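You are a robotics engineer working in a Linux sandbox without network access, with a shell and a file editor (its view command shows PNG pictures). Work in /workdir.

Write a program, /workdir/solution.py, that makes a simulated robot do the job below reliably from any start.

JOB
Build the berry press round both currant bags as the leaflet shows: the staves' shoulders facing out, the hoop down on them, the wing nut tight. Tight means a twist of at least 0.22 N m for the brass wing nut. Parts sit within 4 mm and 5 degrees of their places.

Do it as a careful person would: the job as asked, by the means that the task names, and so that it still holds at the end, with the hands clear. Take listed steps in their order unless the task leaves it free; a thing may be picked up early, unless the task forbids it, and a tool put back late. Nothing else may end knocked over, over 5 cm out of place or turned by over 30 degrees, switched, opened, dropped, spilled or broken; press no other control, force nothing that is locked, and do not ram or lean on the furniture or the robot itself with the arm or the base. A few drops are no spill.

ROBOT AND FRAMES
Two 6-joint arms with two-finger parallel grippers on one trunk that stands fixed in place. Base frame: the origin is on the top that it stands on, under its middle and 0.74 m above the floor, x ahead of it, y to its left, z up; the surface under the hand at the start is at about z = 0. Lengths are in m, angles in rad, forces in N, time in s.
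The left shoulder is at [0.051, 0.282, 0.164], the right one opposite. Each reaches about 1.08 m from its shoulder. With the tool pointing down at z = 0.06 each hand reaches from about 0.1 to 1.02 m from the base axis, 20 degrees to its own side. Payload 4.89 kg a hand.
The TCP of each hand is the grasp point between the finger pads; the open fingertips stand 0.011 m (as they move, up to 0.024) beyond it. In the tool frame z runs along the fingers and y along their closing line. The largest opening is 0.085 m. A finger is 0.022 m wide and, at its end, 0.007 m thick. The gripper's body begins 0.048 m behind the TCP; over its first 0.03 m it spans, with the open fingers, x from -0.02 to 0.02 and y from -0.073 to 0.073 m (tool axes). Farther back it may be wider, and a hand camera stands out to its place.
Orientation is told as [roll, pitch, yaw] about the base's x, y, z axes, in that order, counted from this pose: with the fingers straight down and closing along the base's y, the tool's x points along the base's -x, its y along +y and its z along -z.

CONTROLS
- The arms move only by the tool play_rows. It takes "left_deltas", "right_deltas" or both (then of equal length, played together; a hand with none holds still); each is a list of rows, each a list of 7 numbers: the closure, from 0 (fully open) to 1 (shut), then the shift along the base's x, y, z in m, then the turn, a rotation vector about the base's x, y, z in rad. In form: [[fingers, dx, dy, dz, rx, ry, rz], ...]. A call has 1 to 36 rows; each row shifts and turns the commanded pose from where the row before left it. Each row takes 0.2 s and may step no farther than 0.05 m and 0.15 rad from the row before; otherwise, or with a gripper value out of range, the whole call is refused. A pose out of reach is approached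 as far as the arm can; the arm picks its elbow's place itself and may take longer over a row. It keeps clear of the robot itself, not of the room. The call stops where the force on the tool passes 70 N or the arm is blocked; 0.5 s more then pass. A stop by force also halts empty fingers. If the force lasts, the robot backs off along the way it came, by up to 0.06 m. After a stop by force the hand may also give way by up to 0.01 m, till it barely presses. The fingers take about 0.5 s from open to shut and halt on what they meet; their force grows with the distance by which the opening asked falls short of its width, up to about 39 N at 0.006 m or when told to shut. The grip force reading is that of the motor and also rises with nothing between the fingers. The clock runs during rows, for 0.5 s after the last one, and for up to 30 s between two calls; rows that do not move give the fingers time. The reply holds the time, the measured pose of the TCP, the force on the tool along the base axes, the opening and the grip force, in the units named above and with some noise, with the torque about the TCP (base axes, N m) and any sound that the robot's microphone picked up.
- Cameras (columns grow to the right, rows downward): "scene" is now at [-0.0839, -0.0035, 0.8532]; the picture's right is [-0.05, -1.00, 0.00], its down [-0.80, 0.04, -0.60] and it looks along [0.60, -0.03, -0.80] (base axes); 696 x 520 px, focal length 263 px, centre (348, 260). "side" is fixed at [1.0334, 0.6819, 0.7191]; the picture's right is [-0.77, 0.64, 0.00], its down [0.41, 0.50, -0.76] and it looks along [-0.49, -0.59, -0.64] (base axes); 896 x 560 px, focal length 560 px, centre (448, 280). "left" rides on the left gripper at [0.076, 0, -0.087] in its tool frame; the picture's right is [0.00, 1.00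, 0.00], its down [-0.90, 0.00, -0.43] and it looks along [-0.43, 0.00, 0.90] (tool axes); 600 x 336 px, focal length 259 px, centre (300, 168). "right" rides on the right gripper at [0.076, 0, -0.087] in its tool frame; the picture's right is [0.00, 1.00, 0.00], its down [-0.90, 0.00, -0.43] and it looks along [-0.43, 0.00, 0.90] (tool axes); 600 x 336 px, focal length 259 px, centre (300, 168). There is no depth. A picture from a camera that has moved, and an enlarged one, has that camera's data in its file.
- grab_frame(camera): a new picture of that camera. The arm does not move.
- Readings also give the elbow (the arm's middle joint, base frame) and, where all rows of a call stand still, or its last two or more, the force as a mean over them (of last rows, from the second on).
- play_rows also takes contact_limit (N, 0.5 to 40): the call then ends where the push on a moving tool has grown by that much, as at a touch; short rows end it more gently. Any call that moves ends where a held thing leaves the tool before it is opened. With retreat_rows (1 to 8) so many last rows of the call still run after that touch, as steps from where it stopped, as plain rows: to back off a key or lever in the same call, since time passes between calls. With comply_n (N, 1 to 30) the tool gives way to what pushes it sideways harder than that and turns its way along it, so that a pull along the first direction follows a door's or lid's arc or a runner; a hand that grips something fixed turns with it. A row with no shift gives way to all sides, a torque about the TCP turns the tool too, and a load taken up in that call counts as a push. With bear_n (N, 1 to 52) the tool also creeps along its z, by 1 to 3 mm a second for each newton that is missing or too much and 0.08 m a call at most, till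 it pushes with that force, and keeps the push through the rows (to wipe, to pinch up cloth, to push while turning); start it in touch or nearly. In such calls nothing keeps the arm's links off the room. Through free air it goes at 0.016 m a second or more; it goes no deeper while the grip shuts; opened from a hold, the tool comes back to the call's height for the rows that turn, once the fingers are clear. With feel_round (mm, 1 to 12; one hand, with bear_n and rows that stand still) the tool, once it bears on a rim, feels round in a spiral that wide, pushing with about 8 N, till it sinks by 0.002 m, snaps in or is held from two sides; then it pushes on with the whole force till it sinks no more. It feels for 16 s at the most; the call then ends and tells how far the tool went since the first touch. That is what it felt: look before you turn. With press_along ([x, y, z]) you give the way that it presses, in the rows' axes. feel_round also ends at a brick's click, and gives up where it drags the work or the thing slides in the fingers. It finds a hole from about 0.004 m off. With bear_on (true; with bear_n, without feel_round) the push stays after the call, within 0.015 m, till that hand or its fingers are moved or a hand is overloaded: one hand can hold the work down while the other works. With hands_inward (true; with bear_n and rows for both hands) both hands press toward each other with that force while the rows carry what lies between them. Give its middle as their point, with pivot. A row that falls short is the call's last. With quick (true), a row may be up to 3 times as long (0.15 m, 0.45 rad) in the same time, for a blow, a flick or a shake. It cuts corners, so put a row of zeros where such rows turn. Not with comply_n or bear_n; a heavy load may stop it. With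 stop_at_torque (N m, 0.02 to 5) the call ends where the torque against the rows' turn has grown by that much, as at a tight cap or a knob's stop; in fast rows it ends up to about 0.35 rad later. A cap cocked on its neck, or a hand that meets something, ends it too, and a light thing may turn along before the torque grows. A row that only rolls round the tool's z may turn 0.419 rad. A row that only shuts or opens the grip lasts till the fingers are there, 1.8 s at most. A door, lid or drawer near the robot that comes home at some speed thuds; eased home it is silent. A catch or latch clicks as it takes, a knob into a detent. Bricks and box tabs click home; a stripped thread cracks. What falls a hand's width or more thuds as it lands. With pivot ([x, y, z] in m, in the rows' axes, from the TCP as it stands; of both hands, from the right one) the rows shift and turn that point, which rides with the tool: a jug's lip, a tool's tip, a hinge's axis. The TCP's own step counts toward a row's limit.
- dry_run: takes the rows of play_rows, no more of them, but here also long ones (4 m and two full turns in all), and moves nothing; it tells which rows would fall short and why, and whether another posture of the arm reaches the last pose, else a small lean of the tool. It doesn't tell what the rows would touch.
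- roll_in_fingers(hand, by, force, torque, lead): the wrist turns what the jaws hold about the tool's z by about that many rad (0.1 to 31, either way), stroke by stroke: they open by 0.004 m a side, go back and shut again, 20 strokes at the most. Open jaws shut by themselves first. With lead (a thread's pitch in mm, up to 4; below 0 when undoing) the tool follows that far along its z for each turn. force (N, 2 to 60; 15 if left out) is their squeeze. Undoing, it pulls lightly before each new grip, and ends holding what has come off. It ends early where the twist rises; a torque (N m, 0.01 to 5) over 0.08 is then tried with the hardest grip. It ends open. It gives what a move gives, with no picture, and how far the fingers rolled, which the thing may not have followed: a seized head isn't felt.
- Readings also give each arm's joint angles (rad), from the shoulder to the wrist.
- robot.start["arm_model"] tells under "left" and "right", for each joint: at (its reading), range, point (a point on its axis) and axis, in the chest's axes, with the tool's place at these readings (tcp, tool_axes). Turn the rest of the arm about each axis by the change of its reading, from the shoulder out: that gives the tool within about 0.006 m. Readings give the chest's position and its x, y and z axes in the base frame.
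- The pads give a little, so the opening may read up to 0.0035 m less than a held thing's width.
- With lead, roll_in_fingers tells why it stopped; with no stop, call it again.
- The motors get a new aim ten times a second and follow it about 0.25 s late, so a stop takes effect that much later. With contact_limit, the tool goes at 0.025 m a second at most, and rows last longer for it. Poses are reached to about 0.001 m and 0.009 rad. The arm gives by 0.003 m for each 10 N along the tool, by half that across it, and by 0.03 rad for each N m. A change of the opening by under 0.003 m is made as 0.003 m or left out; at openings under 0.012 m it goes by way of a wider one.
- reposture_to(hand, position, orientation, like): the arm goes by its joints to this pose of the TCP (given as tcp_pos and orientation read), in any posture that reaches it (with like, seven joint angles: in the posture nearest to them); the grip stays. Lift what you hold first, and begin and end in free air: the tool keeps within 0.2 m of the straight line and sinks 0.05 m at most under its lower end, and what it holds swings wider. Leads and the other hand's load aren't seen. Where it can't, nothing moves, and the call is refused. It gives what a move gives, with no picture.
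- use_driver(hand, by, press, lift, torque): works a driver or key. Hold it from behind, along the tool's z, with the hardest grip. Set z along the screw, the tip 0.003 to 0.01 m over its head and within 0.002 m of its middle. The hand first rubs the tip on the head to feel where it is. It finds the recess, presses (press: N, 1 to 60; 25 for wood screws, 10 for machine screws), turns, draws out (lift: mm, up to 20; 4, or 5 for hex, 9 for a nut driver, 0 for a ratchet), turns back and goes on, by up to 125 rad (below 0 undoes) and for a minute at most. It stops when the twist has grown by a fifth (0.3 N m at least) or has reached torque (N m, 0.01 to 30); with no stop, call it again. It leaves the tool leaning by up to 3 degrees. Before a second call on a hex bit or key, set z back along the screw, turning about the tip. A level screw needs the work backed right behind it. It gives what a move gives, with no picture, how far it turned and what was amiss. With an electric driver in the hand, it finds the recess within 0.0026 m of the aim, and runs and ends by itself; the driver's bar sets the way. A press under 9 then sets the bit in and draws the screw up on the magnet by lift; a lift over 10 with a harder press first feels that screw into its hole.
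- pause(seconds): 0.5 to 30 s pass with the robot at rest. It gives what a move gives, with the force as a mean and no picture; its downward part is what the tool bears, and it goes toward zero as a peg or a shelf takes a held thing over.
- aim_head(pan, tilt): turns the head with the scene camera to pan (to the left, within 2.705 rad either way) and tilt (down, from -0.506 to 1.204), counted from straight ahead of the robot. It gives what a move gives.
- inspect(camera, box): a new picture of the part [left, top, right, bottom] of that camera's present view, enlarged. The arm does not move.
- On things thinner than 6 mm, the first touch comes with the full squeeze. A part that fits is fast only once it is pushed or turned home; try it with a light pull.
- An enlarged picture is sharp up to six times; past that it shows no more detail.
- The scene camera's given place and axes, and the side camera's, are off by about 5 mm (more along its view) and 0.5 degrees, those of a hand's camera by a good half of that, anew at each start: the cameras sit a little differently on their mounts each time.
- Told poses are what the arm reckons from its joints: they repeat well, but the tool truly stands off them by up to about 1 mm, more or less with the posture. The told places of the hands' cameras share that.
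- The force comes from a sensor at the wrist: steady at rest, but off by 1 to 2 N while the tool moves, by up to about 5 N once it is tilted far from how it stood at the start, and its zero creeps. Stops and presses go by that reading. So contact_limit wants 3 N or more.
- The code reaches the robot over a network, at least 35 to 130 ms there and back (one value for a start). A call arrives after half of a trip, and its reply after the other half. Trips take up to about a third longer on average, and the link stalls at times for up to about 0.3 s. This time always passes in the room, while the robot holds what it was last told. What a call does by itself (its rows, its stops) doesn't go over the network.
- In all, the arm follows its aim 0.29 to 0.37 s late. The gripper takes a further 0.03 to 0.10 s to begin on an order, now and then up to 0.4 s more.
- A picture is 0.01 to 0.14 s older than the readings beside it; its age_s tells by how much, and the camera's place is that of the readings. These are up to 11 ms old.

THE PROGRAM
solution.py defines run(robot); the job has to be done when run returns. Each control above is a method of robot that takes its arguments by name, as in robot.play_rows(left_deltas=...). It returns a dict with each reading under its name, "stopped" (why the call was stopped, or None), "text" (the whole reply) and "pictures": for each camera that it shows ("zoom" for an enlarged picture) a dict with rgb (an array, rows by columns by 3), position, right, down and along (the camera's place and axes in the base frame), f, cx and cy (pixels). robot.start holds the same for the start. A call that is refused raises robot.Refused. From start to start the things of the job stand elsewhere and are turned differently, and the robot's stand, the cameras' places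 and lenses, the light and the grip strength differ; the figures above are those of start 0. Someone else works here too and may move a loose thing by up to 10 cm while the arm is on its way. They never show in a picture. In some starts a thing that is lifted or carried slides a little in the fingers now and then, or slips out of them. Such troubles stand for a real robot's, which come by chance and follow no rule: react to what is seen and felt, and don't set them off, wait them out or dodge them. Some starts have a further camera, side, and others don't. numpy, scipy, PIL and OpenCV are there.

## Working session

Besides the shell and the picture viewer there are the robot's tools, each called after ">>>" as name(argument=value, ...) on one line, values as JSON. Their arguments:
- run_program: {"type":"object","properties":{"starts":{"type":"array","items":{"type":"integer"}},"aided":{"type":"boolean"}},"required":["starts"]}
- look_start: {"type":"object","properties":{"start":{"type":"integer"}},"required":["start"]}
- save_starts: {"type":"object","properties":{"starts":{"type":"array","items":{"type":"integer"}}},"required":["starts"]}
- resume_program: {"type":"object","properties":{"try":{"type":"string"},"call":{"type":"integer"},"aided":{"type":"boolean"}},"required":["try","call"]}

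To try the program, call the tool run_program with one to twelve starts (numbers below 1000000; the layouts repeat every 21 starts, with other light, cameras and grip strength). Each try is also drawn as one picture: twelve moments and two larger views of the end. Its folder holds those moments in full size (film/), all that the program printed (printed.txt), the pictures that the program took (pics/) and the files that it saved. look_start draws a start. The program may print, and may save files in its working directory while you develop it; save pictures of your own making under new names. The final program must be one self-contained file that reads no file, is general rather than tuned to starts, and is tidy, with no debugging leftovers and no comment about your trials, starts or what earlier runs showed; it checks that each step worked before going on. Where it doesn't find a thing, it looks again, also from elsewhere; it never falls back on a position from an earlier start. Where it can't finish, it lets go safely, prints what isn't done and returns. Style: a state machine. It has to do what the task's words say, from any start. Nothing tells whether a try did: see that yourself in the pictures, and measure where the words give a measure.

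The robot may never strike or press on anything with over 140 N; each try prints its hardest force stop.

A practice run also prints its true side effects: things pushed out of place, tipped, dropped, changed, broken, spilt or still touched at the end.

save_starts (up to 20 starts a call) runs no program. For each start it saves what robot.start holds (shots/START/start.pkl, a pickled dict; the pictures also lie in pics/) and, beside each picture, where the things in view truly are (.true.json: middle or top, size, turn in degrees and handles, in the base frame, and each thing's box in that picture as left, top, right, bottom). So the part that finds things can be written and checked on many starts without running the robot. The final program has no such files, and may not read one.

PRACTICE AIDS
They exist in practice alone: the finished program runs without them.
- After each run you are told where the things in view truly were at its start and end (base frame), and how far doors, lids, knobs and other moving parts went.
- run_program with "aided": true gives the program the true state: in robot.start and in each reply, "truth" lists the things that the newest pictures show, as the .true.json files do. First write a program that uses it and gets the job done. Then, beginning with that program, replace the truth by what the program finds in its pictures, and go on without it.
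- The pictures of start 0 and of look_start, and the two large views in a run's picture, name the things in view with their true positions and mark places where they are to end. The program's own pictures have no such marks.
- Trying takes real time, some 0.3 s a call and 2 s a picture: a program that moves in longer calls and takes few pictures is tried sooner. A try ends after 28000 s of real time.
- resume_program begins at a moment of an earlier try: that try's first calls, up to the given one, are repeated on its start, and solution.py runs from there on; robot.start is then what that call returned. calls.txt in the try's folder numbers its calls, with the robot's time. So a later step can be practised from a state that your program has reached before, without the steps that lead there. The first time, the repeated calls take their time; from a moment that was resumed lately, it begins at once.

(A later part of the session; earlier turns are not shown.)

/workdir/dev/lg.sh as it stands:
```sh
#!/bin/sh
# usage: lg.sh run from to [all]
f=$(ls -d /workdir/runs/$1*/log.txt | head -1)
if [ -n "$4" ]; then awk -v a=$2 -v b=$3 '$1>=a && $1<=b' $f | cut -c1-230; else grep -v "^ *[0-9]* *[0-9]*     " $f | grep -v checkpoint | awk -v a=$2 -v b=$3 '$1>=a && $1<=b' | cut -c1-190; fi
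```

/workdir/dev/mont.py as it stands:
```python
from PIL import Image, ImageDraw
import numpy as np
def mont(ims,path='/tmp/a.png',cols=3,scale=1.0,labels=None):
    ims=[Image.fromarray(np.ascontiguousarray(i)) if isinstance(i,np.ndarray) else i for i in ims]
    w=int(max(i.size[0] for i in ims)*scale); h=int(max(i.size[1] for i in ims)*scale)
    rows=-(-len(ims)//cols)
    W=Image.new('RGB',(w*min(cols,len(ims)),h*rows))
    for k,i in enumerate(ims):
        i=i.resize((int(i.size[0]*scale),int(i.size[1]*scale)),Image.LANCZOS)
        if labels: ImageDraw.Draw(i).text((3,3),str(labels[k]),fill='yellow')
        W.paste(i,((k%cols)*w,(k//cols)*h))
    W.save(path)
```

>>> run_program(starts=[4,5,6,7,9,10,17,18])

```text
start 4: the program ran to its end; ended at 2402 s after 1306 calls; force stops 0; side effects: none; picture: runs/019_start4/film.png
truly, at the start (base frame, m): red press base middle [0.465, -0.021, 0.099], turned 85.0 degrees; oak press stave middle [0.629, -0.22, 0.056], turned 130.0 degrees; oak press stave middle [0.558, -0.445, 0.056], turned 156.0 degrees; oak press stave middle [0.402, -0.305, 0.056], turned 180.0 degrees; oak press stave middle [0.31, -0.244, 0.009], turned -5.0 degrees; oak press stave middle [0.344, -0.317, 0.048], turned -92.0 degrees; oak press stave middle [0.503, -0.378, 0.056], turned -1.0 degrees; oak press stave middle [0.454, -0.513, 0.015], turned -9.0 degrees; oak press stave middle [0.467, -0.305, 0.056], turned 0.0 degrees; oak press stave middle [0.467, -0.249, 0.056], turned 0.0 degrees; oak press stave middle [0.467, -0.193, 0.056], turned 0.0 degrees; muslin currant bag middle [0.546, -0.235, 0.043], turned 90.0 degrees; half-round press board middle [0.578, 0.434, 0.022], turned -85.0 degrees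; dark press block middle [0.447, 0.43, 0.02], turned 116.0 degrees; muslin currant bag middle [0.614, -0.389, 0.043], turned -2.0 degrees; half-round press board middle [0.648, 0.187, 0.021], turned 78.0 degrees
truly, at the end (base frame, m): red press base middle [0.465, -0.021, 0.099], turned 85.0 degrees; oak press stave middle [0.42, 0.038, 0.078], turned 121.0 degrees; oak press stave middle [0.41, -0.07, 0.078], turned -131.0 degrees; oak press stave middle [0.393, 0.007, 0.078], turned 157.0 degrees; oak press stave middle [0.49, -0.077, 0.078], turned 121.0 degrees; oak press stave middle [0.39, -0.035, 0.078], turned -167.0 degrees; oak press stave middle [0.517, -0.046, 0.078], turned -23.0 degrees; oak press stave middle [0.449, -0.086, 0.078], turned -94.0 degrees; oak press stave middle [0.52, -0.005, 0.078], turned 14.0 degrees; oak press stave middle [0.499, 0.031, 0.078], turned 49.0 degrees; oak press stave middle [0.461, 0.047, 0.078], turned 85.0 degrees; muslin currant bag middle [0.426, -0.018, 0.065], turned 83.0 degrees; half-round press board middle [0.579, 0.434, 0.022], turned -85.0 degrees; dark press block middle [0.447, 0.43, 0.02], turned 116.0 degrees; muslin currant bag middle [0.485, -0.023, 0.065], turned -96.0 degrees; half-round press board middle [0.648, 0.186, 0.021], turned 78.0 degrees
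!! Setback the fingers did not close on the stave
!! Setback the hand met something on its way down
!! Setback the hand met something on its way down
!! Setback the hoop does not go down
!! Setback the hoop does not go down
!! Setback the hoop does not go down
!! Setback the hoop does not go down
!! Setback the hoop does not go down
!! Setback the hoop does not go down
!! Setback the hoop does not go down
!! Setback the hoop does not go down
!! Setback the hoop does not go down
!! Setback the hoop does not go down
!! Setback the hoop does not go down
Not done: fitting the hoop, fitting the board, fitting the block, fitting the plate, fitting the nut, tightening the nut (the hoop does not go down).

start 5: the program ran to its end; ended at 1212 s after 639 calls; force stops 0; side effects: none; picture: runs/019_start5/film.png
truly, at the start (base frame, m): red press base middle [0.464, 0.081, 0.099], turned 92.0 degrees; oak press stave middle [0.503, -0.418, 0.015], turned -21.0 degrees; oak press stave middle [0.402, -0.261, 0.056], turned -180.0 degrees; oak press stave middle [0.342, -0.083, 0.048], turned 132.0 degrees; oak press stave middle [0.326, -0.221, 0.009], turned -39.0 degrees; oak press stave middle [0.343, -0.137, 0.048], turned 31.0 degrees; oak press stave middle [0.437, -0.336, 0.056], turned 0.0 degrees; oak press stave middle [0.502, -0.191, 0.056], turned 3.0 degrees; oak press stave middle [0.467, -0.205, 0.056], turned 0.0 degrees; oak press stave middle [0.467, -0.149, 0.056], turned 0.0 degrees; oak press stave middle [0.467, -0.093, 0.056], turned 0.0 degrees; muslin currant bag middle [0.552, -0.1, 0.043], turned -178.0 degrees; half-round press board middle [0.634, 0.547, 0.022], turned -34.0 degrees; dark press block middle [0.409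, 0.568, 0.016], turned -90.0 degrees; muslin currant bag middle [0.645, -0.313, 0.043], turned 0.0 degrees; half-round press board middle [0.649, 0.304, 0.02], turned -11.0 degrees
truly, at the end (base frame, m): red press base middle [0.464, 0.081, 0.099], turned 92.0 degrees; oak press stave middle [0.416, 0.025, 0.078], turned -123.0 degrees; oak press stave middle [0.39, 0.1, 0.078], turned 164.0 degrees; oak press stave middle [0.413, 0.134, 0.078], turned 128.0 degrees; oak press stave middle [0.456, 0.014, 0.078], turned -88.0 degrees; oak press stave middle [0.517, 0.102, 0.078], turned 20.0 degrees; oak press stave middle [0.518, 0.061, 0.078], turned -16.0 degrees; oak press stave middle [0.391, 0.058, 0.078], turned -159.0 degrees; oak press stave middle [0.495, 0.027, 0.078], turned -53.0 degrees; oak press stave middle [0.492, 0.136, 0.078], turned 55.0 degrees; oak press stave middle [0.452, 0.148, 0.078], turned 92.0 degrees; muslin currant bag middle [0.483, 0.082, 0.065], turned -89.0 degrees; half-round press board middle [0.486, 0.081, 0.114], turned -88.0 degrees; dark press block middle [0.454, 0.105, 0.14], turned -88.0 degrees; muslin currant bag middle [0.423, 0.08, 0.065], turned 92.0 degrees; half-round press board middle [0.421, 0.079, 0.114], turned 92.0 degrees
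  final hoop 0 0.73 0.432 0.224
  final board 0 0.658 0.892 0.414
  final board 1 0.679 0.907 0.525
  final block 0 0.652 0.989 1.09
  final block 1 0.747 1.24 0.83
  final plate 0 0.715 0.885 0.415
The press is built and its nut is tight.

start 6: the program ran to its end; ended at 1271 s after 657 calls; force stops 0; side effects: none; picture: runs/019_start6/film.png
truly, at the start (base frame, m): red press base middle [0.472, -0.1, 0.099], turned 90.0 degrees; oak press stave middle [0.444, -0.62, 0.009], turned 90.0 degrees; oak press stave middle [0.432, -0.539, 0.056], turned -41.0 degrees; oak press stave middle [0.346, -0.42, 0.048], turned -53.0 degrees; oak press stave middle [0.348, -0.361, 0.048], turned 101.0 degrees; oak press stave middle [0.402, -0.293, 0.056], turned -180.0 degrees; oak press stave middle [0.533, -0.475, 0.056], turned 134.0 degrees; oak press stave middle [0.529, -0.397, 0.056], turned 116.0 degrees; oak press stave middle [0.467, -0.405, 0.056], turned 0.0 degrees; oak press stave middle [0.467, -0.349, 0.056], turned 0.0 degrees; oak press stave middle [0.346, -0.27, 0.048], turned 133.0 degrees; muslin currant bag middle [0.572, -0.261, 0.043], turned -19.0 degrees; half-round press board middle [0.615, 0.333, 0.022], turned 15.0 degrees; dark press block middle [0.439, 0.361, 0.018], turned 40.0 degrees; muslin currant bag middle [0.57, -0.565, 0.041], turned 103.0 degrees; half-round press board middle [0.634, 0.064, 0.022], turned -83.0 degrees
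truly, at the end (base frame, m): red press base middle [0.472, -0.1, 0.099], turned 90.0 degrees; oak press stave middle [0.423, -0.046, 0.078], turned 126.0 degrees; oak press stave middle [0.462, -0.167, 0.078], turned -89.0 degrees; oak press stave middle [0.423, -0.154, 0.078], turned -126.0 degrees; oak press stave middle [0.398, -0.079, 0.078], turned 162.0 degrees; oak press stave middle [0.462, -0.033, 0.078], turned 90.0 degrees; oak press stave middle [0.501, -0.154, 0.078], turned -54.0 degrees; oak press stave middle [0.526, -0.121, 0.078], turned -18.0 degrees; oak press stave middle [0.399, -0.121, 0.078], turned -162.0 degrees; oak press stave middle [0.526, -0.08, 0.078], turned 18.0 degrees; oak press stave middle [0.501, -0.046, 0.078], turned 54.0 degrees; muslin currant bag middle [0.492, -0.101, 0.065], turned -90.0 degrees; half-round press board middle [0.43, -0.1, 0.114], turned 90.0 degrees; dark press block middle [0.463, -0.125, 0.14], turned -90.0 degrees; muslin currant bag middle [0.431, -0.098, 0.065], turned 90.0 degrees; half-round press board middle [0.495, -0.101, 0.114], turned -90.0 degrees
  final hoop 0 0.79 0.623 1
  final board 1 0.685 1.26 0.393
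  final board 0 0.759 0.677 0.377
  final block 0 0.683 0.973 0.317
  final block 1 0.737 1.17 0.654
  final plate 0 0.777 1.2 0.594
The press is built and its nut is tight.

start 7: the program ran to its end; ended at 1305 s after 677 calls; force stops 0; side effects: none; picture: runs/019_start7/film.png
truly, at the start (base frame, m): red press base middle [0.466, 0.089, 0.099], turned 91.0 degrees; oak press stave middle [0.547, -0.279, 0.056], turned -83.0 degrees; oak press stave middle [0.607, -0.178, 0.056], turned 21.0 degrees; oak press stave middle [0.402, -0.205, 0.056], turned 180.0 degrees; oak press stave middle [0.354, -0.204, 0.048], turned 144.0 degrees; oak press stave middle [0.402, -0.093, 0.056], turned 180.0 degrees; oak press stave middle [0.513, -0.082, 0.056], turned 166.0 degrees; oak press stave middle [0.457, -0.408, 0.015], turned -1.0 degrees; oak press stave middle [0.467, -0.205, 0.056], turned 0.0 degrees; oak press stave middle [0.467, -0.149, 0.056], turned 0.0 degrees; oak press stave middle [0.467, -0.093, 0.056], turned 0.0 degrees; muslin currant bag middle [0.539, -0.197, 0.043], turned -93.0 degrees; half-round press board middle [0.577, 0.571, 0.019], turned -6.0 degrees; dark press block middle [0.419, 0.537, 0.02], turned -96.0 degrees; muslin currant bag middle [0.67, -0.311, 0.039], turned -115.0 degrees; half-round press board middle [0.649, 0.341, 0.019], turned -100.0 degrees
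truly, at the end (base frame, m): red press base middle [0.466, 0.089, 0.099], turned 91.0 degrees; oak press stave middle [0.418, 0.035, 0.078], turned -125.0 degrees; oak press stave middle [0.393, 0.068, 0.078], turned -161.0 degrees; oak press stave middle [0.52, 0.069, 0.078], turned -18.0 degrees; oak press stave middle [0.497, 0.035, 0.078], turned -54.0 degrees; oak press stave middle [0.416, 0.143, 0.078], turned 127.0 degrees; oak press stave middle [0.456, 0.156, 0.078], turned 90.0 degrees; oak press stave middle [0.457, 0.023, 0.078], turned -89.0 degrees; oak press stave middle [0.393, 0.11, 0.078], turned 163.0 degrees; oak press stave middle [0.52, 0.111, 0.078], turned 19.0 degrees; oak press stave middle [0.495, 0.144, 0.078], turned 55.0 degrees; muslin currant bag middle [0.427, 0.09, 0.065], turned 91.0 degrees; half-round press board middle [0.423, 0.088, 0.114], turned 90.0 degrees; dark press block middle [0.457, 0.115, 0.14], turned -90.0 degrees; muslin currant bag middle [0.486, 0.089, 0.065], turned -91.0 degrees; half-round press board middle [0.49, 0.091, 0.114], turned -89.0 degrees
!! Setback the stave did not come up
  final hoop 0 0.742 0.328 0.266
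  final board 1 0.654 1.73 0.276
  final board 0 0.718 1.19 0.287
  final block 0 0.673 1.12 0.214
  final block 1 0.748 1.36 0.193
  final plate 0 0.815 1.01 0.682
The press is built and its nut is tight.

start 9: the program ran to its end; ended at 1318 s after 677 calls; force stops 0; side effects: none; picture: runs/019_start9/film.png
truly, at the start (base frame, m): red press base middle [0.472, -0.1, 0.099], turned 90.0 degrees; oak press stave middle [0.519, -0.628, 0.009], turned 142.0 degrees; oak press stave middle [0.567, -0.212, 0.015], turned -18.0 degrees; oak press stave middle [0.402, -0.405, 0.056], turned -180.0 degrees; oak press stave middle [0.402, -0.349, 0.056], turned -180.0 degrees; oak press stave middle [0.402, -0.293, 0.056], turned -180.0 degrees; oak press stave middle [0.628, -0.516, 0.056], turned -75.0 degrees; oak press stave middle [0.467, -0.461, 0.056], turned 0.0 degrees; oak press stave middle [0.349, -0.362, 0.048], turned 5.0 degrees; oak press stave middle [0.467, -0.349, 0.056], turned 0.0 degrees; oak press stave middle [0.345, -0.244, 0.015], turned -148.0 degrees; muslin currant bag middle [0.553, -0.351, 0.043], turned 92.0 degrees; half-round press board middle [0.643, 0.295, 0.022], turned -105.0 degrees; dark press block middle [0.562, 0.36, 0.02], turned -31.0 degrees; muslin currant bag middle [0.55, -0.475, 0.043], turned -90.0 degrees; half-round press board middle [0.603, 0.142, 0.022], turned -92.0 degrees
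truly, at the end (base frame, m): red press base middle [0.472, -0.1, 0.099], turned 90.0 degrees; oak press stave middle [0.462, -0.167, 0.078], turned -90.0 degrees; oak press stave middle [0.501, -0.154, 0.078], turned -55.0 degrees; oak press stave middle [0.398, -0.079, 0.078], turned 163.0 degrees; oak press stave middle [0.422, -0.046, 0.078], turned 126.0 degrees; oak press stave middle [0.462, -0.033, 0.078], turned 90.0 degrees; oak press stave middle [0.398, -0.121, 0.078], turned -162.0 degrees; oak press stave middle [0.526, -0.121, 0.078], turned -19.0 degrees; oak press stave middle [0.525, -0.079, 0.078], turned 18.0 degrees; oak press stave middle [0.501, -0.046, 0.078], turned 54.0 degrees; oak press stave middle [0.423, -0.154, 0.078], turned -126.0 degrees; muslin currant bag middle [0.432, -0.101, 0.065], turned 92.0 degrees; half-round press board middle [0.43, -0.1, 0.114], turned 90.0 degrees; dark press block middle [0.462, -0.125, 0.14], turned 90.0 degrees; muslin currant bag middle [0.491, -0.101, 0.065], turned -91.0 degrees; half-round press board middle [0.495, -0.1, 0.114], turned -90.0 degrees
  final hoop 0 0.737 0.63 0.526
  final board 1 0.731 1.31 0.356
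  final board 0 0.727 0.686 0.763
  final block 0 0.641 0.616 0.342
  final block 1 0.771 1.89 0.586
  final plate 0 0.761 0.624 0.729
The press is built and its nut is tight.

start 10: the program ran to its end; ended at 1329 s after 659 calls; force stops 0; side effects: none; picture: runs/019_start10/film.png
truly, at the start (base frame, m): red press base middle [0.458, -0.121, 0.099], turned -91.0 degrees; oak press stave middle [0.634, -0.642, 0.009], turned 61.0 degrees; oak press stave middle [0.402, -0.461, 0.056], turned -180.0 degrees; oak press stave middle [0.35, -0.402, 0.048], turned -69.0 degrees; oak press stave middle [0.348, -0.274, 0.048], turned -180.0 degrees; oak press stave middle [0.428, -0.369, 0.056], turned 1.0 degrees; oak press stave middle [0.565, -0.599, 0.009], turned 116.0 degrees; oak press stave middle [0.506, -0.615, 0.015], turned 172.0 degrees; oak press stave middle [0.345, -0.355, 0.048], turned 17.0 degrees; oak press stave middle [0.467, -0.349, 0.056], turned 0.0 degrees; oak press stave middle [0.467, -0.293, 0.056], turned 0.0 degrees; muslin currant bag middle [0.525, -0.364, 0.043], turned -84.0 degrees; half-round press board middle [0.606, 0.274, 0.022], turned 93.0 degrees; dark press block middle [0.469, 0.336, 0.02], turned 17.0 degrees; muslin currant bag middle [0.595, -0.494, 0.043], turned 3.0 degrees; half-round press board middle [0.618, 0.13, 0.022], turned -87.0 degrees
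truly, at the end (base frame, m): red press base middle [0.458, -0.121, 0.099], turned -91.0 degrees; oak press stave middle [0.427, -0.175, 0.078], turned -127.0 degrees; oak press stave middle [0.531, -0.144, 0.078], turned -20.0 degrees; oak press stave middle [0.403, -0.141, 0.078], turned -163.0 degrees; oak press stave middle [0.429, -0.067, 0.078], turned 125.0 degrees; oak press stave middle [0.405, -0.099, 0.078], turned 162.0 degrees; oak press stave middle [0.466, -0.189, 0.078], turned -91.0 degrees; oak press stave middle [0.506, -0.176, 0.078], turned -56.0 degrees; oak press stave middle [0.532, -0.102, 0.078], turned 17.0 degrees; oak press stave middle [0.509, -0.068, 0.078], turned 52.0 degrees; oak press stave middle [0.469, -0.054, 0.078], turned 89.0 degrees; muslin currant bag middle [0.438, -0.12, 0.065], turned 89.0 degrees; half-round press board middle [0.5, -0.122, 0.114], turned -92.0 degrees; dark press block middle [0.468, -0.147, 0.14], turned -91.0 degrees; muslin currant bag middle [0.498, -0.121, 0.065], turned -92.0 degrees; half-round press board middle [0.435, -0.121, 0.114], turned 89.0 degrees
  final hoop 0 0.733 0.966 0.222
  final board 1 0.674 0.651 0.309
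  final board 0 0.67 1.07 0.696
  final block 1 0.695 1.23 0.677
  final block 0 0.716 0.369 0.68
  final plate 0 0.761 1.05 0.546
The press is built and its nut is tight.

start 17: the program ran to its end; ended at 17 s after 8 calls; force stops 0; side effects: none; picture: runs/019_start17/film.png
truly, at the start (base frame, m): red press base middle [0.472, 0.1, 0.099], turned 90.0 degrees; oak press stave middle [0.305, -0.348, 0.009], turned 71.0 degrees; oak press stave middle [0.643, -0.045, 0.048], turned 100.0 degrees; oak press stave middle [0.347, -0.195, 0.048], turned -166.0 degrees; oak press stave middle [0.402, -0.149, 0.056], turned -180.0 degrees; oak press stave middle [0.402, -0.093, 0.056], turned -180.0 degrees; oak press stave middle [0.543, -0.241, 0.056], turned -53.0 degrees; oak press stave middle [0.577, -0.011, 0.009], turned -89.0 degrees; oak press stave middle [0.344, -0.072, 0.048], turned -139.0 degrees; oak press stave middle [0.467, -0.149, 0.056], turned 0.0 degrees; oak press stave middle [0.467, -0.093, 0.056], turned 0.0 degrees; muslin currant bag middle [0.557, -0.157, 0.043], turned 109.0 degrees; half-round press board middle [0.647, 0.545, 0.022], turned -118.0 degrees; dark press block middle [0.498, 0.539, 0.02], turned 157.0 degrees; muslin currant bag middle [0.564, -0.322, 0.043], turned -151.0 degrees; half-round press board middle [0.609, 0.333, 0.022], turned -90.0 degrees
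truly, at the end (base frame, m): red press base middle [0.472, 0.1, 0.099], turned 90.0 degrees; oak press stave middle [0.305, -0.348, 0.009], turned 71.0 degrees; oak press stave middle [0.643, -0.045, 0.048], turned 100.0 degrees; oak press stave middle [0.347, -0.195, 0.048], turned -166.0 degrees; oak press stave middle [0.402, -0.149, 0.056], turned -180.0 degrees; oak press stave middle [0.402, -0.093, 0.056], turned -180.0 degrees; oak press stave middle [0.543, -0.241, 0.056], turned -53.0 degrees; oak press stave middle [0.577, -0.011, 0.009], turned -89.0 degrees; oak press stave middle [0.344, -0.072, 0.048], turned -139.0 degrees; oak press stave middle [0.467, -0.149, 0.056], turned 0.0 degrees; oak press stave middle [0.467, -0.093, 0.056], turned 0.0 degrees; muslin currant bag middle [0.557, -0.157, 0.043], turned 109.0 degrees; half-round press board middle [0.647, 0.545, 0.022], turned -118.0 degrees; dark press block middle [0.498, 0.539, 0.02], turned 157.0 degrees; muslin currant bag middle [0.564, -0.322, 0.043], turned -151.0 degrees; half-round press board middle [0.609, 0.333, 0.022], turned -90.0 degrees
!! Setback there is no way for the left arm
!! Setback there is no way for the left arm
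!! Setback there is no way for the left arm
!! Setback there is no way for the left arm
!! Setback there is no way for the left arm
!! Setback there is no way for the left arm
!! Setback there is no way for the left arm
!! Setback there is no way for the left arm
!! Setback there is no way for the left arm
!! Setback there is no way for the left arm
!! Setback there is no way for the left arm
Not done: fitting the bag, fitting the stave, fitting the hoop, fitting the board, fitting the block, fitting the plate, fitting the nut, tightening the nut (there is no way for the left arm).

start 18: the program ran to its end; ended at 1318 s after 680 calls; force stops 0; side effects: none; picture: runs/019_start18/film.png
truly, at the start (base frame, m): red press base middle [0.451, -0.069, 0.099], turned 84.0 degrees; oak press stave middle [0.503, -0.465, 0.056], turned -165.0 degrees; oak press stave middle [0.309, -0.454, 0.015], turned 93.0 degrees; oak press stave middle [0.402, -0.355, 0.056], turned -180.0 degrees; oak press stave middle [0.402, -0.299, 0.056], turned -180.0 degrees; oak press stave middle [0.365, -0.243, 0.048], turned 170.0 degrees; oak press stave middle [0.623, -0.491, 0.056], turned -77.0 degrees; oak press stave middle [0.622, -0.433, 0.056], turned 96.0 degrees; oak press stave middle [0.346, -0.314, 0.048], turned 93.0 degrees; oak press stave middle [0.467, -0.299, 0.056], turned 0.0 degrees; oak press stave middle [0.467, -0.243, 0.056], turned 0.0 degrees; muslin currant bag middle [0.659, -0.246, 0.041], turned -166.0 degrees; half-round press board middle [0.652, 0.404, 0.019], turned -47.0 degrees; dark press block middle [0.511, 0.399, 0.02], turned -93.0 degrees; muslin currant bag middle [0.55, -0.295, 0.043], turned 77.0 degrees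; half-round press board middle [0.619, 0.168, 0.022], turned -97.0 degrees
truly, at the end (base frame, m): red press base middle [0.451, -0.069, 0.099], turned 84.0 degrees; oak press stave middle [0.502, -0.095, 0.078], turned -24.0 degrees; oak press stave middle [0.434, -0.134, 0.078], turned -97.0 degrees; oak press stave middle [0.507, -0.054, 0.078], turned 13.0 degrees; oak press stave middle [0.38, -0.04, 0.078], turned 156.0 degrees; oak press stave middle [0.408, -0.009, 0.078], turned 120.0 degrees; oak press stave middle [0.475, -0.126, 0.078], turned -61.0 degrees; oak press stave middle [0.396, -0.117, 0.078], turned -132.0 degrees; oak press stave middle [0.376, -0.082, 0.078], turned -168.0 degrees; oak press stave middle [0.486, -0.018, 0.078], turned 48.0 degrees; oak press stave middle [0.448, -0.001, 0.078], turned 84.0 degrees; muslin currant bag middle [0.472, -0.07, 0.065], turned -96.0 degrees; half-round press board middle [0.474, -0.072, 0.114], turned -96.0 degrees; dark press block middle [0.444, -0.043, 0.14], turned -95.0 degrees; muslin currant bag middle [0.411, -0.063, 0.065], turned 84.0 degrees; half-round press board middle [0.409, -0.064, 0.114], turned 84.0 degrees
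!! Setback the fingers did not close on the board
  final hoop 0 0.781 0.878 1.15
  final board 0 0.767 0.0793 0.226
  final board 1 0.717 1.75 0.232
  final block 0 0.71 1.27 0.47
  final block 1 0.8 1.11 0.639
  final plate 0 0.747 0.87 0.652
The press is built and its nut is tight.
```

```bash
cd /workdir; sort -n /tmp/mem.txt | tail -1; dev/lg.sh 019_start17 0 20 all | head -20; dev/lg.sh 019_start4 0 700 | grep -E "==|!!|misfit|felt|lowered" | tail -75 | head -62
```

```text
3831.05 0
   1     1     left 6 {} at [635.2 135.0 399.8] roll 0.251 F [-0.1 -0.1 -0.1] T [0.01 -0.01 -0.02] w 85.2 None
   2     1     right 6 {} at [653.9 -282.1 399.9] roll -0.00657 F [0.3 -0.6 -0.9] T [0.1 0.05 -0.02] w 85.2 None
   3     3 leaflet 0.719 [0.286 0.123] -0.882
   4     4     right 10 {} at [400.0 -259.8 420.3] roll -0.0758 F [0.4 -1.1 -0.4] T [0.17 0.05 0.01] w 85.2 None
   5     5     left 11 {} at [399.9 260.2 419.8] roll 0.0753 F [1.1 -0.2 0.2] T [0.04 0.16 0.01] w 85.2 None
   6     7 leaflet 0.768 [0.286 0.123] -0.795
   6     7 no route left [0.34 0.56 0.48]
   6     7 no route left [0.34 0.56 0.48]
   6     7 !! Setback there is no way for the left arm
   6     7 no route left [0.34 0.56 0.48]
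   6     8 no route left [0.34 0.56 0.48]
   6     8 !! Setback there is no way for the left arm
   6     8 no route left [0.34 0.56 0.48]
   6     8 no route left [0.34 0.56 0.48]
   6     8 !! Setback there is no way for the left arm
   6     8 no route left [0.34 0.56 0.48]
   6     9 no route left [0.34 0.56 0.48]
   6     9 !! Setback there is no way for the left arm
   6     9 no route left [0.34 0.56 0.48]
   6     9 no route left [0.34 0.56 0.48]
 139   192   misfit 2.4 0.4
 139   193 == stave 0 right [0.468 -0.193 0.058] merit 0.955 16 10 give 0 t 247.6
 156   215   lowered [0.1 0.1 1] [1 0.3 0.8] [0.12 0.22 0.05] True
 163   220   misfit 0.703 1.09
 163   221 == stave 9 right [0.468 -0.249 0.058] merit 0.955 16 10 give 0 t 295.1
 182   245   lowered [-0.74 0.16 0.698] [-3.5 0 9.6] [-0.26 -0.07 -0.09] False
 189   249   misfit 0.794 1.08
 189   250 == stave 1 right [0.63 -0.221 0.058] merit 0.792 16 10 give 0 t 346.0
 205   270   lowered [-0.046 -0.178 0.581] [-0.4 0.5 1.8] [-0.03 -0.01 -0.06] True
 212   275   misfit 1.02 0.522
 212   275 == stave 8 right [0.468 -0.305 0.058] merit 0.955 16 10 give 0 t 388.3
 228   295   lowered [-0.7 -0.1 1.1] [-2.7 0.7 1.5] [-0.05 -0.17 0.06] True
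 235   300   misfit 0.717 0.789
 235   301 == stave 2 right [0.403 -0.304 0.057] merit 0.792 16 10 give 0 t 430.7
 251   320   lowered [-0.04 0.346 0.788] [1.6 -0.3 1.2] [0.07 0.22 0.04] True
 258   324   misfit 0.811 0.351
 258   324 == stave 3 right [0.345 -0.315 0.049] merit 0.792 16 10 give 0 t 475.8
 274   343   lowered [-0.4 1 1.1] [-1.7 1.1 0.7] [-0.2 -0.19 0.06] True
 281   348   misfit 1.31 0.86
 281   349 == stave 7 right [0.503 -0.378 0.057] merit 0.792 16 10 give 0 t 518.8
 297   371   lowered [-0.6 0.8 0.8] [-1.7 1.9 -0.4] [-0.2 0.04 0.07] True
 304   376   misfit 0.9 0.441
 304   377 == stave 4 right [0.558 -0.445 0.058] merit 0.792 16 10 give 0 t 559.0
 321   398   lowered [0.073 0.102 0.452] [2.6 0 0.5] [0.04 0.33 0.13] True
 328   403   misfit 0.821 0.284
 328   407 == stave None right [0.311 -0.242 0.01] merit 0.827 16 10 give 0 t 605.0
 337   416 !! Setback the fingers did not close on the stave
 365   445 == stave None right [0.453 -0.512 0.016] merit 0.76 16 10 give 0 t 647.6
 380   466   lowered [0.2 0.2 1.3] [-2.8 2.6 1.3] [-0.21 -0.31 0.3] True
 386   471 == stave 5 right [0.586 -0.244 0.025] merit 0.406 16 10 give 0 t 695.0
 404   499   lowered [0.555 0.716 0.533] [3.2 -0.1 0.6] [0.01 0.38 0.09] True
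 411   504   misfit 0.988 0.857
 411   506 == stave None right [0.215 -0.242 0.012] merit 0.331 16 10 give 0.002 t 746.1
 414   513 == stave None right [0.215 -0.243 0.012] merit 0.331 16 10 give 0.002 t 753.8
 419   520 !! Setback the hand met something on its way down
 446   548 == stave None right [0.215 -0.241 0.01] merit 0.331 16 10 give 0.002 t 795.5
 449   557 == stave None right [0.214 -0.243 0.01] merit 0.331 16 10 give 0.002 t 808.8
 454   564 !! Setback the hand met something on its way down
 471   583 == stave None right [0.215 -0.242 0.011] merit 0.249 6 10 give 0.002 t 839.7
 474   591 == stave None right [0.216 -0.244 0.011] merit 0.249 10 10 give 0.002 t 851.4
 480   603 == stave None right [0.219 -0.244 0.011] merit 0.3 10 10 give 0.002 t 867.9
 483   612 == stave None right [0.214 -0.244 0.011] merit 0.249 10 10 give 0.002 t 876.6
 489   624 == stave None right [0.219 -0.244 0.011] merit 0.3 10 10 give 0.002 t 893.9
 492   632 == stave None right [0.214 -0.244 0.01] merit 0.249 10 10 give 0.002 t 902.6
 498   642 == stave None right [0.218 -0.244 0.011] merit 0.3 10 10 give 0.002 t 920.7
 501   649 == stave None right [0.214 -0.244 0.01] merit 0.249 10 10 give 0.002 t 929.1
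 516   666   lowered [-0.2 0.6 -1.5] [5.3 -1.4 1.9] [0.05 0.25 0.54] True
 522   675 == stave None right [0.587 -0.246 0.018] merit 0.839 16 10 give 0 t 973.4
 526   689 == stave None right [0.585 -0.243 0.018] merit 0.839 16 10 give 0 t 989.1
 541   705   lowered [0.1 1 -0.1] [1.9 -0.4 3.7] [-0.12 0.32 0.13] True
 547   709 == stave 6 right [0.51 -0.29 0.057] merit 0.792 16 10 give 0 t 1028.6
 564   726   lowered [0.2 0.4 16.9] [0.6 0.5 1.6] [-0.03 0.14 -0.04] True
 571   737   lowered [0 -0.8 1.9] [1.9 -0.1 1] [0.05 0.04 0.1] True
 578   742   misfit 0.887 0.368
 578   743 == hoop 0 left [0.451 0.234 0.025] merit 0.991 16 10 give 0 t 153.6
 596   761   lowered [0.4 -0.1 21.7] [-1.6 0 -0.3] [-0.17 -0.16 -0.09] True
 604   769   lowered [0.8 -0.4 20.8] [-1 0.7 0.5] [-0.22 -0.14 -0.07] True
 608   773   felt [2.3 -0.8 21.2] [-1.7 0.1 2.2] [-0.17 -0.22 -0.09]
 612   777   felt [0.9 1.1 21.3] [-1.3 0.4 -0.3] [-0.2 -0.15 -0.09]
 616   781   felt [-0.9 1.1 21.7] [-0.3 0.3 0.9] [-0.11 -0.18 -0.08]
 621   786   felt [-1.7 -0.9 21.2] [-0.6 -0.6 0] [-0.07 -0.09 -0.06]
 626   793   felt [-1.1 -2.6 20.9] [-1.2 0.1 0.5] [-0.12 -0.22 -0.1]
```

```bash
cd /workdir && dev/lg.sh 019_start4 328 366 | grep -v audit; echo; dev/lg.sh 019_start4 405 580 | grep -v "audit\|base 0"; ls runs/019_start4/o0[345]* | xargs -n1 basename | tr '\n' ' '
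```

```text
 328   403   seen 0.767 [0.05 0.217 0.453] 0.303 tilt 0.278 z 30.4
 328   403   misfit 0.821 0.284
 328   407 == stave None right [0.311 -0.242 0.01] merit 0.827 16 10 give 0 t 605.0
 331   411   seen 0.791 [-1.7 -1.5 0.1] 0.537 tilt 90.5 z 0.39
 334   414   seen 0.553 [0.116 -0.003 0.075] 0.375 tilt 90.5 z 0.626
 337   416   gripped -30 23.2 [0.5 0.4 0.1]
 337   416 !! Setback the fingers did not close on the stave
 365   436   base 0.66 [1.7 1.3 0.1] -0.0179
 365   441   again stave 0.2
 365   441   again stave 0.674
 365   441   again plate 0.749
 365   443 stock right missing {}
 365   445 == stave None right [0.453 -0.512 0.016] merit 0.76 16 10 give 0 t 647.6

 411   504   seen 0.765 [-0.535 0.745 0.195] 0.853 tilt 0.295 z 30.2
 411   504   misfit 0.988 0.857
 411   506 == stave None right [0.215 -0.242 0.012] merit 0.331 16 10 give 0.002 t 746.1
 412   508 no route right [0.233 -0.291 0.134]
 414   510   seen 0.589 [0.3 -1.6 -0] 1.9 tilt 87.4 z 0.414
 414   513 == stave None right [0.215 -0.243 0.012] merit 0.331 16 10 give 0.002 t 753.8
 415   515 no route right [0.231 -0.293 0.134]
 417   516   seen 0.627 [-1.8 0.1 0] 0.0952 tilt 87.4 z 0.488
 419   520 !! Setback the hand met something on its way down
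 446   545   again plate 0.733
 446   545   again stave 0.645
 446   546 stock right missing {}
 446   548 == stave None right [0.215 -0.241 0.01] merit 0.331 16 10 give 0.002 t 795.5
 449   554   seen 0.645 [-1.6 -1.9 0] 0.968 tilt 89.7 z 0.644
 449   557 == stave None right [0.214 -0.243 0.01] merit 0.331 16 10 give 0.002 t 808.8
 452   560   seen 0.671 [-0.211 -0.414 0.014] 0.744 tilt 89.7 z 0.735
 454   564 !! Setback the hand met something on its way down
 471   577 no route right [0.641 -0.25 0.387]
 471   578 no route right [0.539 0.012 0.402]
 471   580   again plate 0.707
 471   581   again stave 0.634
 471   581 stock right missing {}
 471   583 == stave None right [0.215 -0.242 0.011] merit 0.249 6 10 give 0.002 t 839.7
 474   588   seen 0.698 [0.8 -2.5 -0] 1.23 tilt 88.2 z 0.169
 474   591 == stave None right [0.216 -0.244 0.011] merit 0.249 10 10 give 0.002 t 851.4
 477   594   seen 0.721 [0.011 -0.019 -0.001] 0.0632 tilt 88.2 z 0.165
 480   600   seen 0.684 [2.9 0.3 0.1] 0.582 tilt 88.4 z 0.365
 480   603 == stave None right [0.219 -0.244 0.011] merit 0.3 10 10 give 0.002 t 867.9
 483   608   seen 0.522 [-4.7 0.2 -0] 0.513 tilt 88.3 z 0.237
 483   612 == stave None right [0.214 -0.244 0.011] merit 0.249 10 10 give 0.002 t 876.6
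 486   616   seen 0.652 [1.7 -0.4 -0] 0.0231 tilt 88.3 z 0.238
 489   621   seen 0.717 [2.8 0 -0.4] 0.321 tilt 88.5 z -0.0328
 489   624 == stave None right [0.219 -0.244 0.011] merit 0.3 10 10 give 0.002 t 893.9
 492   628   seen 0.554 [-4.5 0.5 -0.1] 0.33 tilt 88.4 z -0.17
 492   632 == stave None right [0.214 -0.244 0.01] merit 0.249 10 10 give 0.002 t 902.6
 495   636   seen 0.679 [1.6 -0.6 -0] 0.0316 tilt 88.4 z -0.172
 498   640   seen 0.69 [2.6 0.2 0] 0.421 tilt 88.6 z -0.0161
 498   642 == stave None right [0.218 -0.244 0.011] merit 0.3 10 10 give 0.002 t 920.7
 501   647   seen 0.535 [-4.2 0.1 -0] 0.241 tilt 88.5 z -0.136
 501   649 == stave None right [0.214 -0.244 0.01] merit 0.249 10 10 give 0.002 t 929.1
 504   652   seen 0.7 [1.6 -0.7 0] 0.125 tilt 88.5 z -0.131
 507   655   seen 0.624 [0.24 0.599 0.69] 0.784 tilt 88.6 z 0.548
 510   658   gripped -0.1 28.7 [3.6 0.1 0.2]
 513   663   in hand 0.722 0.75 [-2.3 -0.4 3.5] [-0.6 -5.4 -0.7] 29.9
 516   666   lowered [-0.2 0.6 -1.5] [5.3 -1.4 1.9] [0.05 0.25 0.54] True
 522   670   seen 0.788 [2.1 -1.9 0.6] 0.229 tilt 90.2 z 8.49
 522   675 == stave None right [0.587 -0.246 0.018] merit 0.839 16 10 give 0 t 973.4
 526   683   seen 0.767 [-1.3 2.7 0.1] 0.837 tilt 90.2 z 8.59
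 526   689 == stave None right [0.585 -0.243 0.018] merit 0.839 16 10 give 0 t 989.1
 529   692   seen 0.771 [-0.558 0.335 0.105] 0.0527 tilt 90.2 z 8.68
 532   694   seen 0.752 [0.093 -0.177 0.293] 0.245 tilt 90.2 z 8.94
 535   696   gripped -0.1 29 [-1.9 2 1.1]
 538   702   in hand 0.77 0.736 [-1.2 0 2] [-0.46 -0.349 -0.666] 29.9
 541   705   lowered [0.1 1 -0.1] [1.9 -0.4 3.7] [-0.12 0.32 0.13] True
 547   709   seen 0.738 [-0.2 -0.8 0.8] 0.81 tilt 0.254 z 8.69
 547   709 == stave 6 right [0.51 -0.29 0.057] merit 0.792 16 10 give 0 t 1028.6
 550   711   seen 0.608 [0.4 -1.2 -0] 0.484 tilt 0.195 z 8.65
 553   713   seen 0.62 [-0.206 0.438 -0.673] 0.286 tilt 0.309 z 7.96
 556   715   gripped -0.1 29 [2.9 0.6 -0.2]
 559   720   in hand 0.486 0.396 [-1.4 -0.6 -0.6] [-0.5 0 1.4] 11.9
 564   726   lowered [0.2 0.4 16.9] [0.6 0.5 1.6] [-0.03 0.14 -0.04] True
 566   729   in hand 0.512 0.53 [0.8 -0.1 -0.9] [-3.8 -0.3 0.2] 11.9
 571   737   lowered [0 -0.8 1.9] [1.9 -0.1 1] [0.05 0.04 0.1] True
 578   742   seen 0.465 [0.548 -0.142 -0.645] 0.348 tilt 0.114 z 29.3
 578   742   misfit 0.887 0.368
 578   743 == hoop 0 left [0.451 0.234 0.025] merit 0.991 16 10 give 0 t 153.6
o0303_base.jpg o0304_put.jpg o0311_approach.jpg o0317_held.jpg o0318_base.jpg o0327_base.jpg o0328_put.jpg o0334_approach.jpg o0365_stock.jpg o0371_approach.jpg o0377_held.jpg o0386_put.jpg o0393_approach.jpg o0400_held.jpg o0401_base.jpg o0410_base.jpg o0411_put.jpg o0446_stock.jpg o0471_stock.jpg o0480_approach.jpg o0489_approach.jpg o0498_approach.jpg o0507_approach.jpg o0513_held.jpg o0522_put.jpg o0532_approach.jpg o0538_held.jpg o0547_put.jpg o0553_approach.jpg o0559_held.jpg o0560_base.jpg o0566_held.jpg o0567_base.jpg o0577_base.jpg o0578_put.jpg o0585_approach.jpg o0591_held.jpg o0592_base.jpg o0598_held.jpg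 o0599_base.jpg 
```

```bash
cd /workdir/runs/019_start4 && python - <<'EOF'
import sys; sys.path.insert(0,'/workdir/dev')
from mont import mont
from PIL import Image
n='o0334_approach o0365_stock o0480_approach o0507_approach o0513_held o0522_put o0532_approach o0538_held o0547_put o0553_approach o0559_held o0578_put'.split()
mont([Image.open(f+'.jpg').resize((600,336)) for f in n],cols=3,labels=n)
EOF
```

```text
(no output)
```

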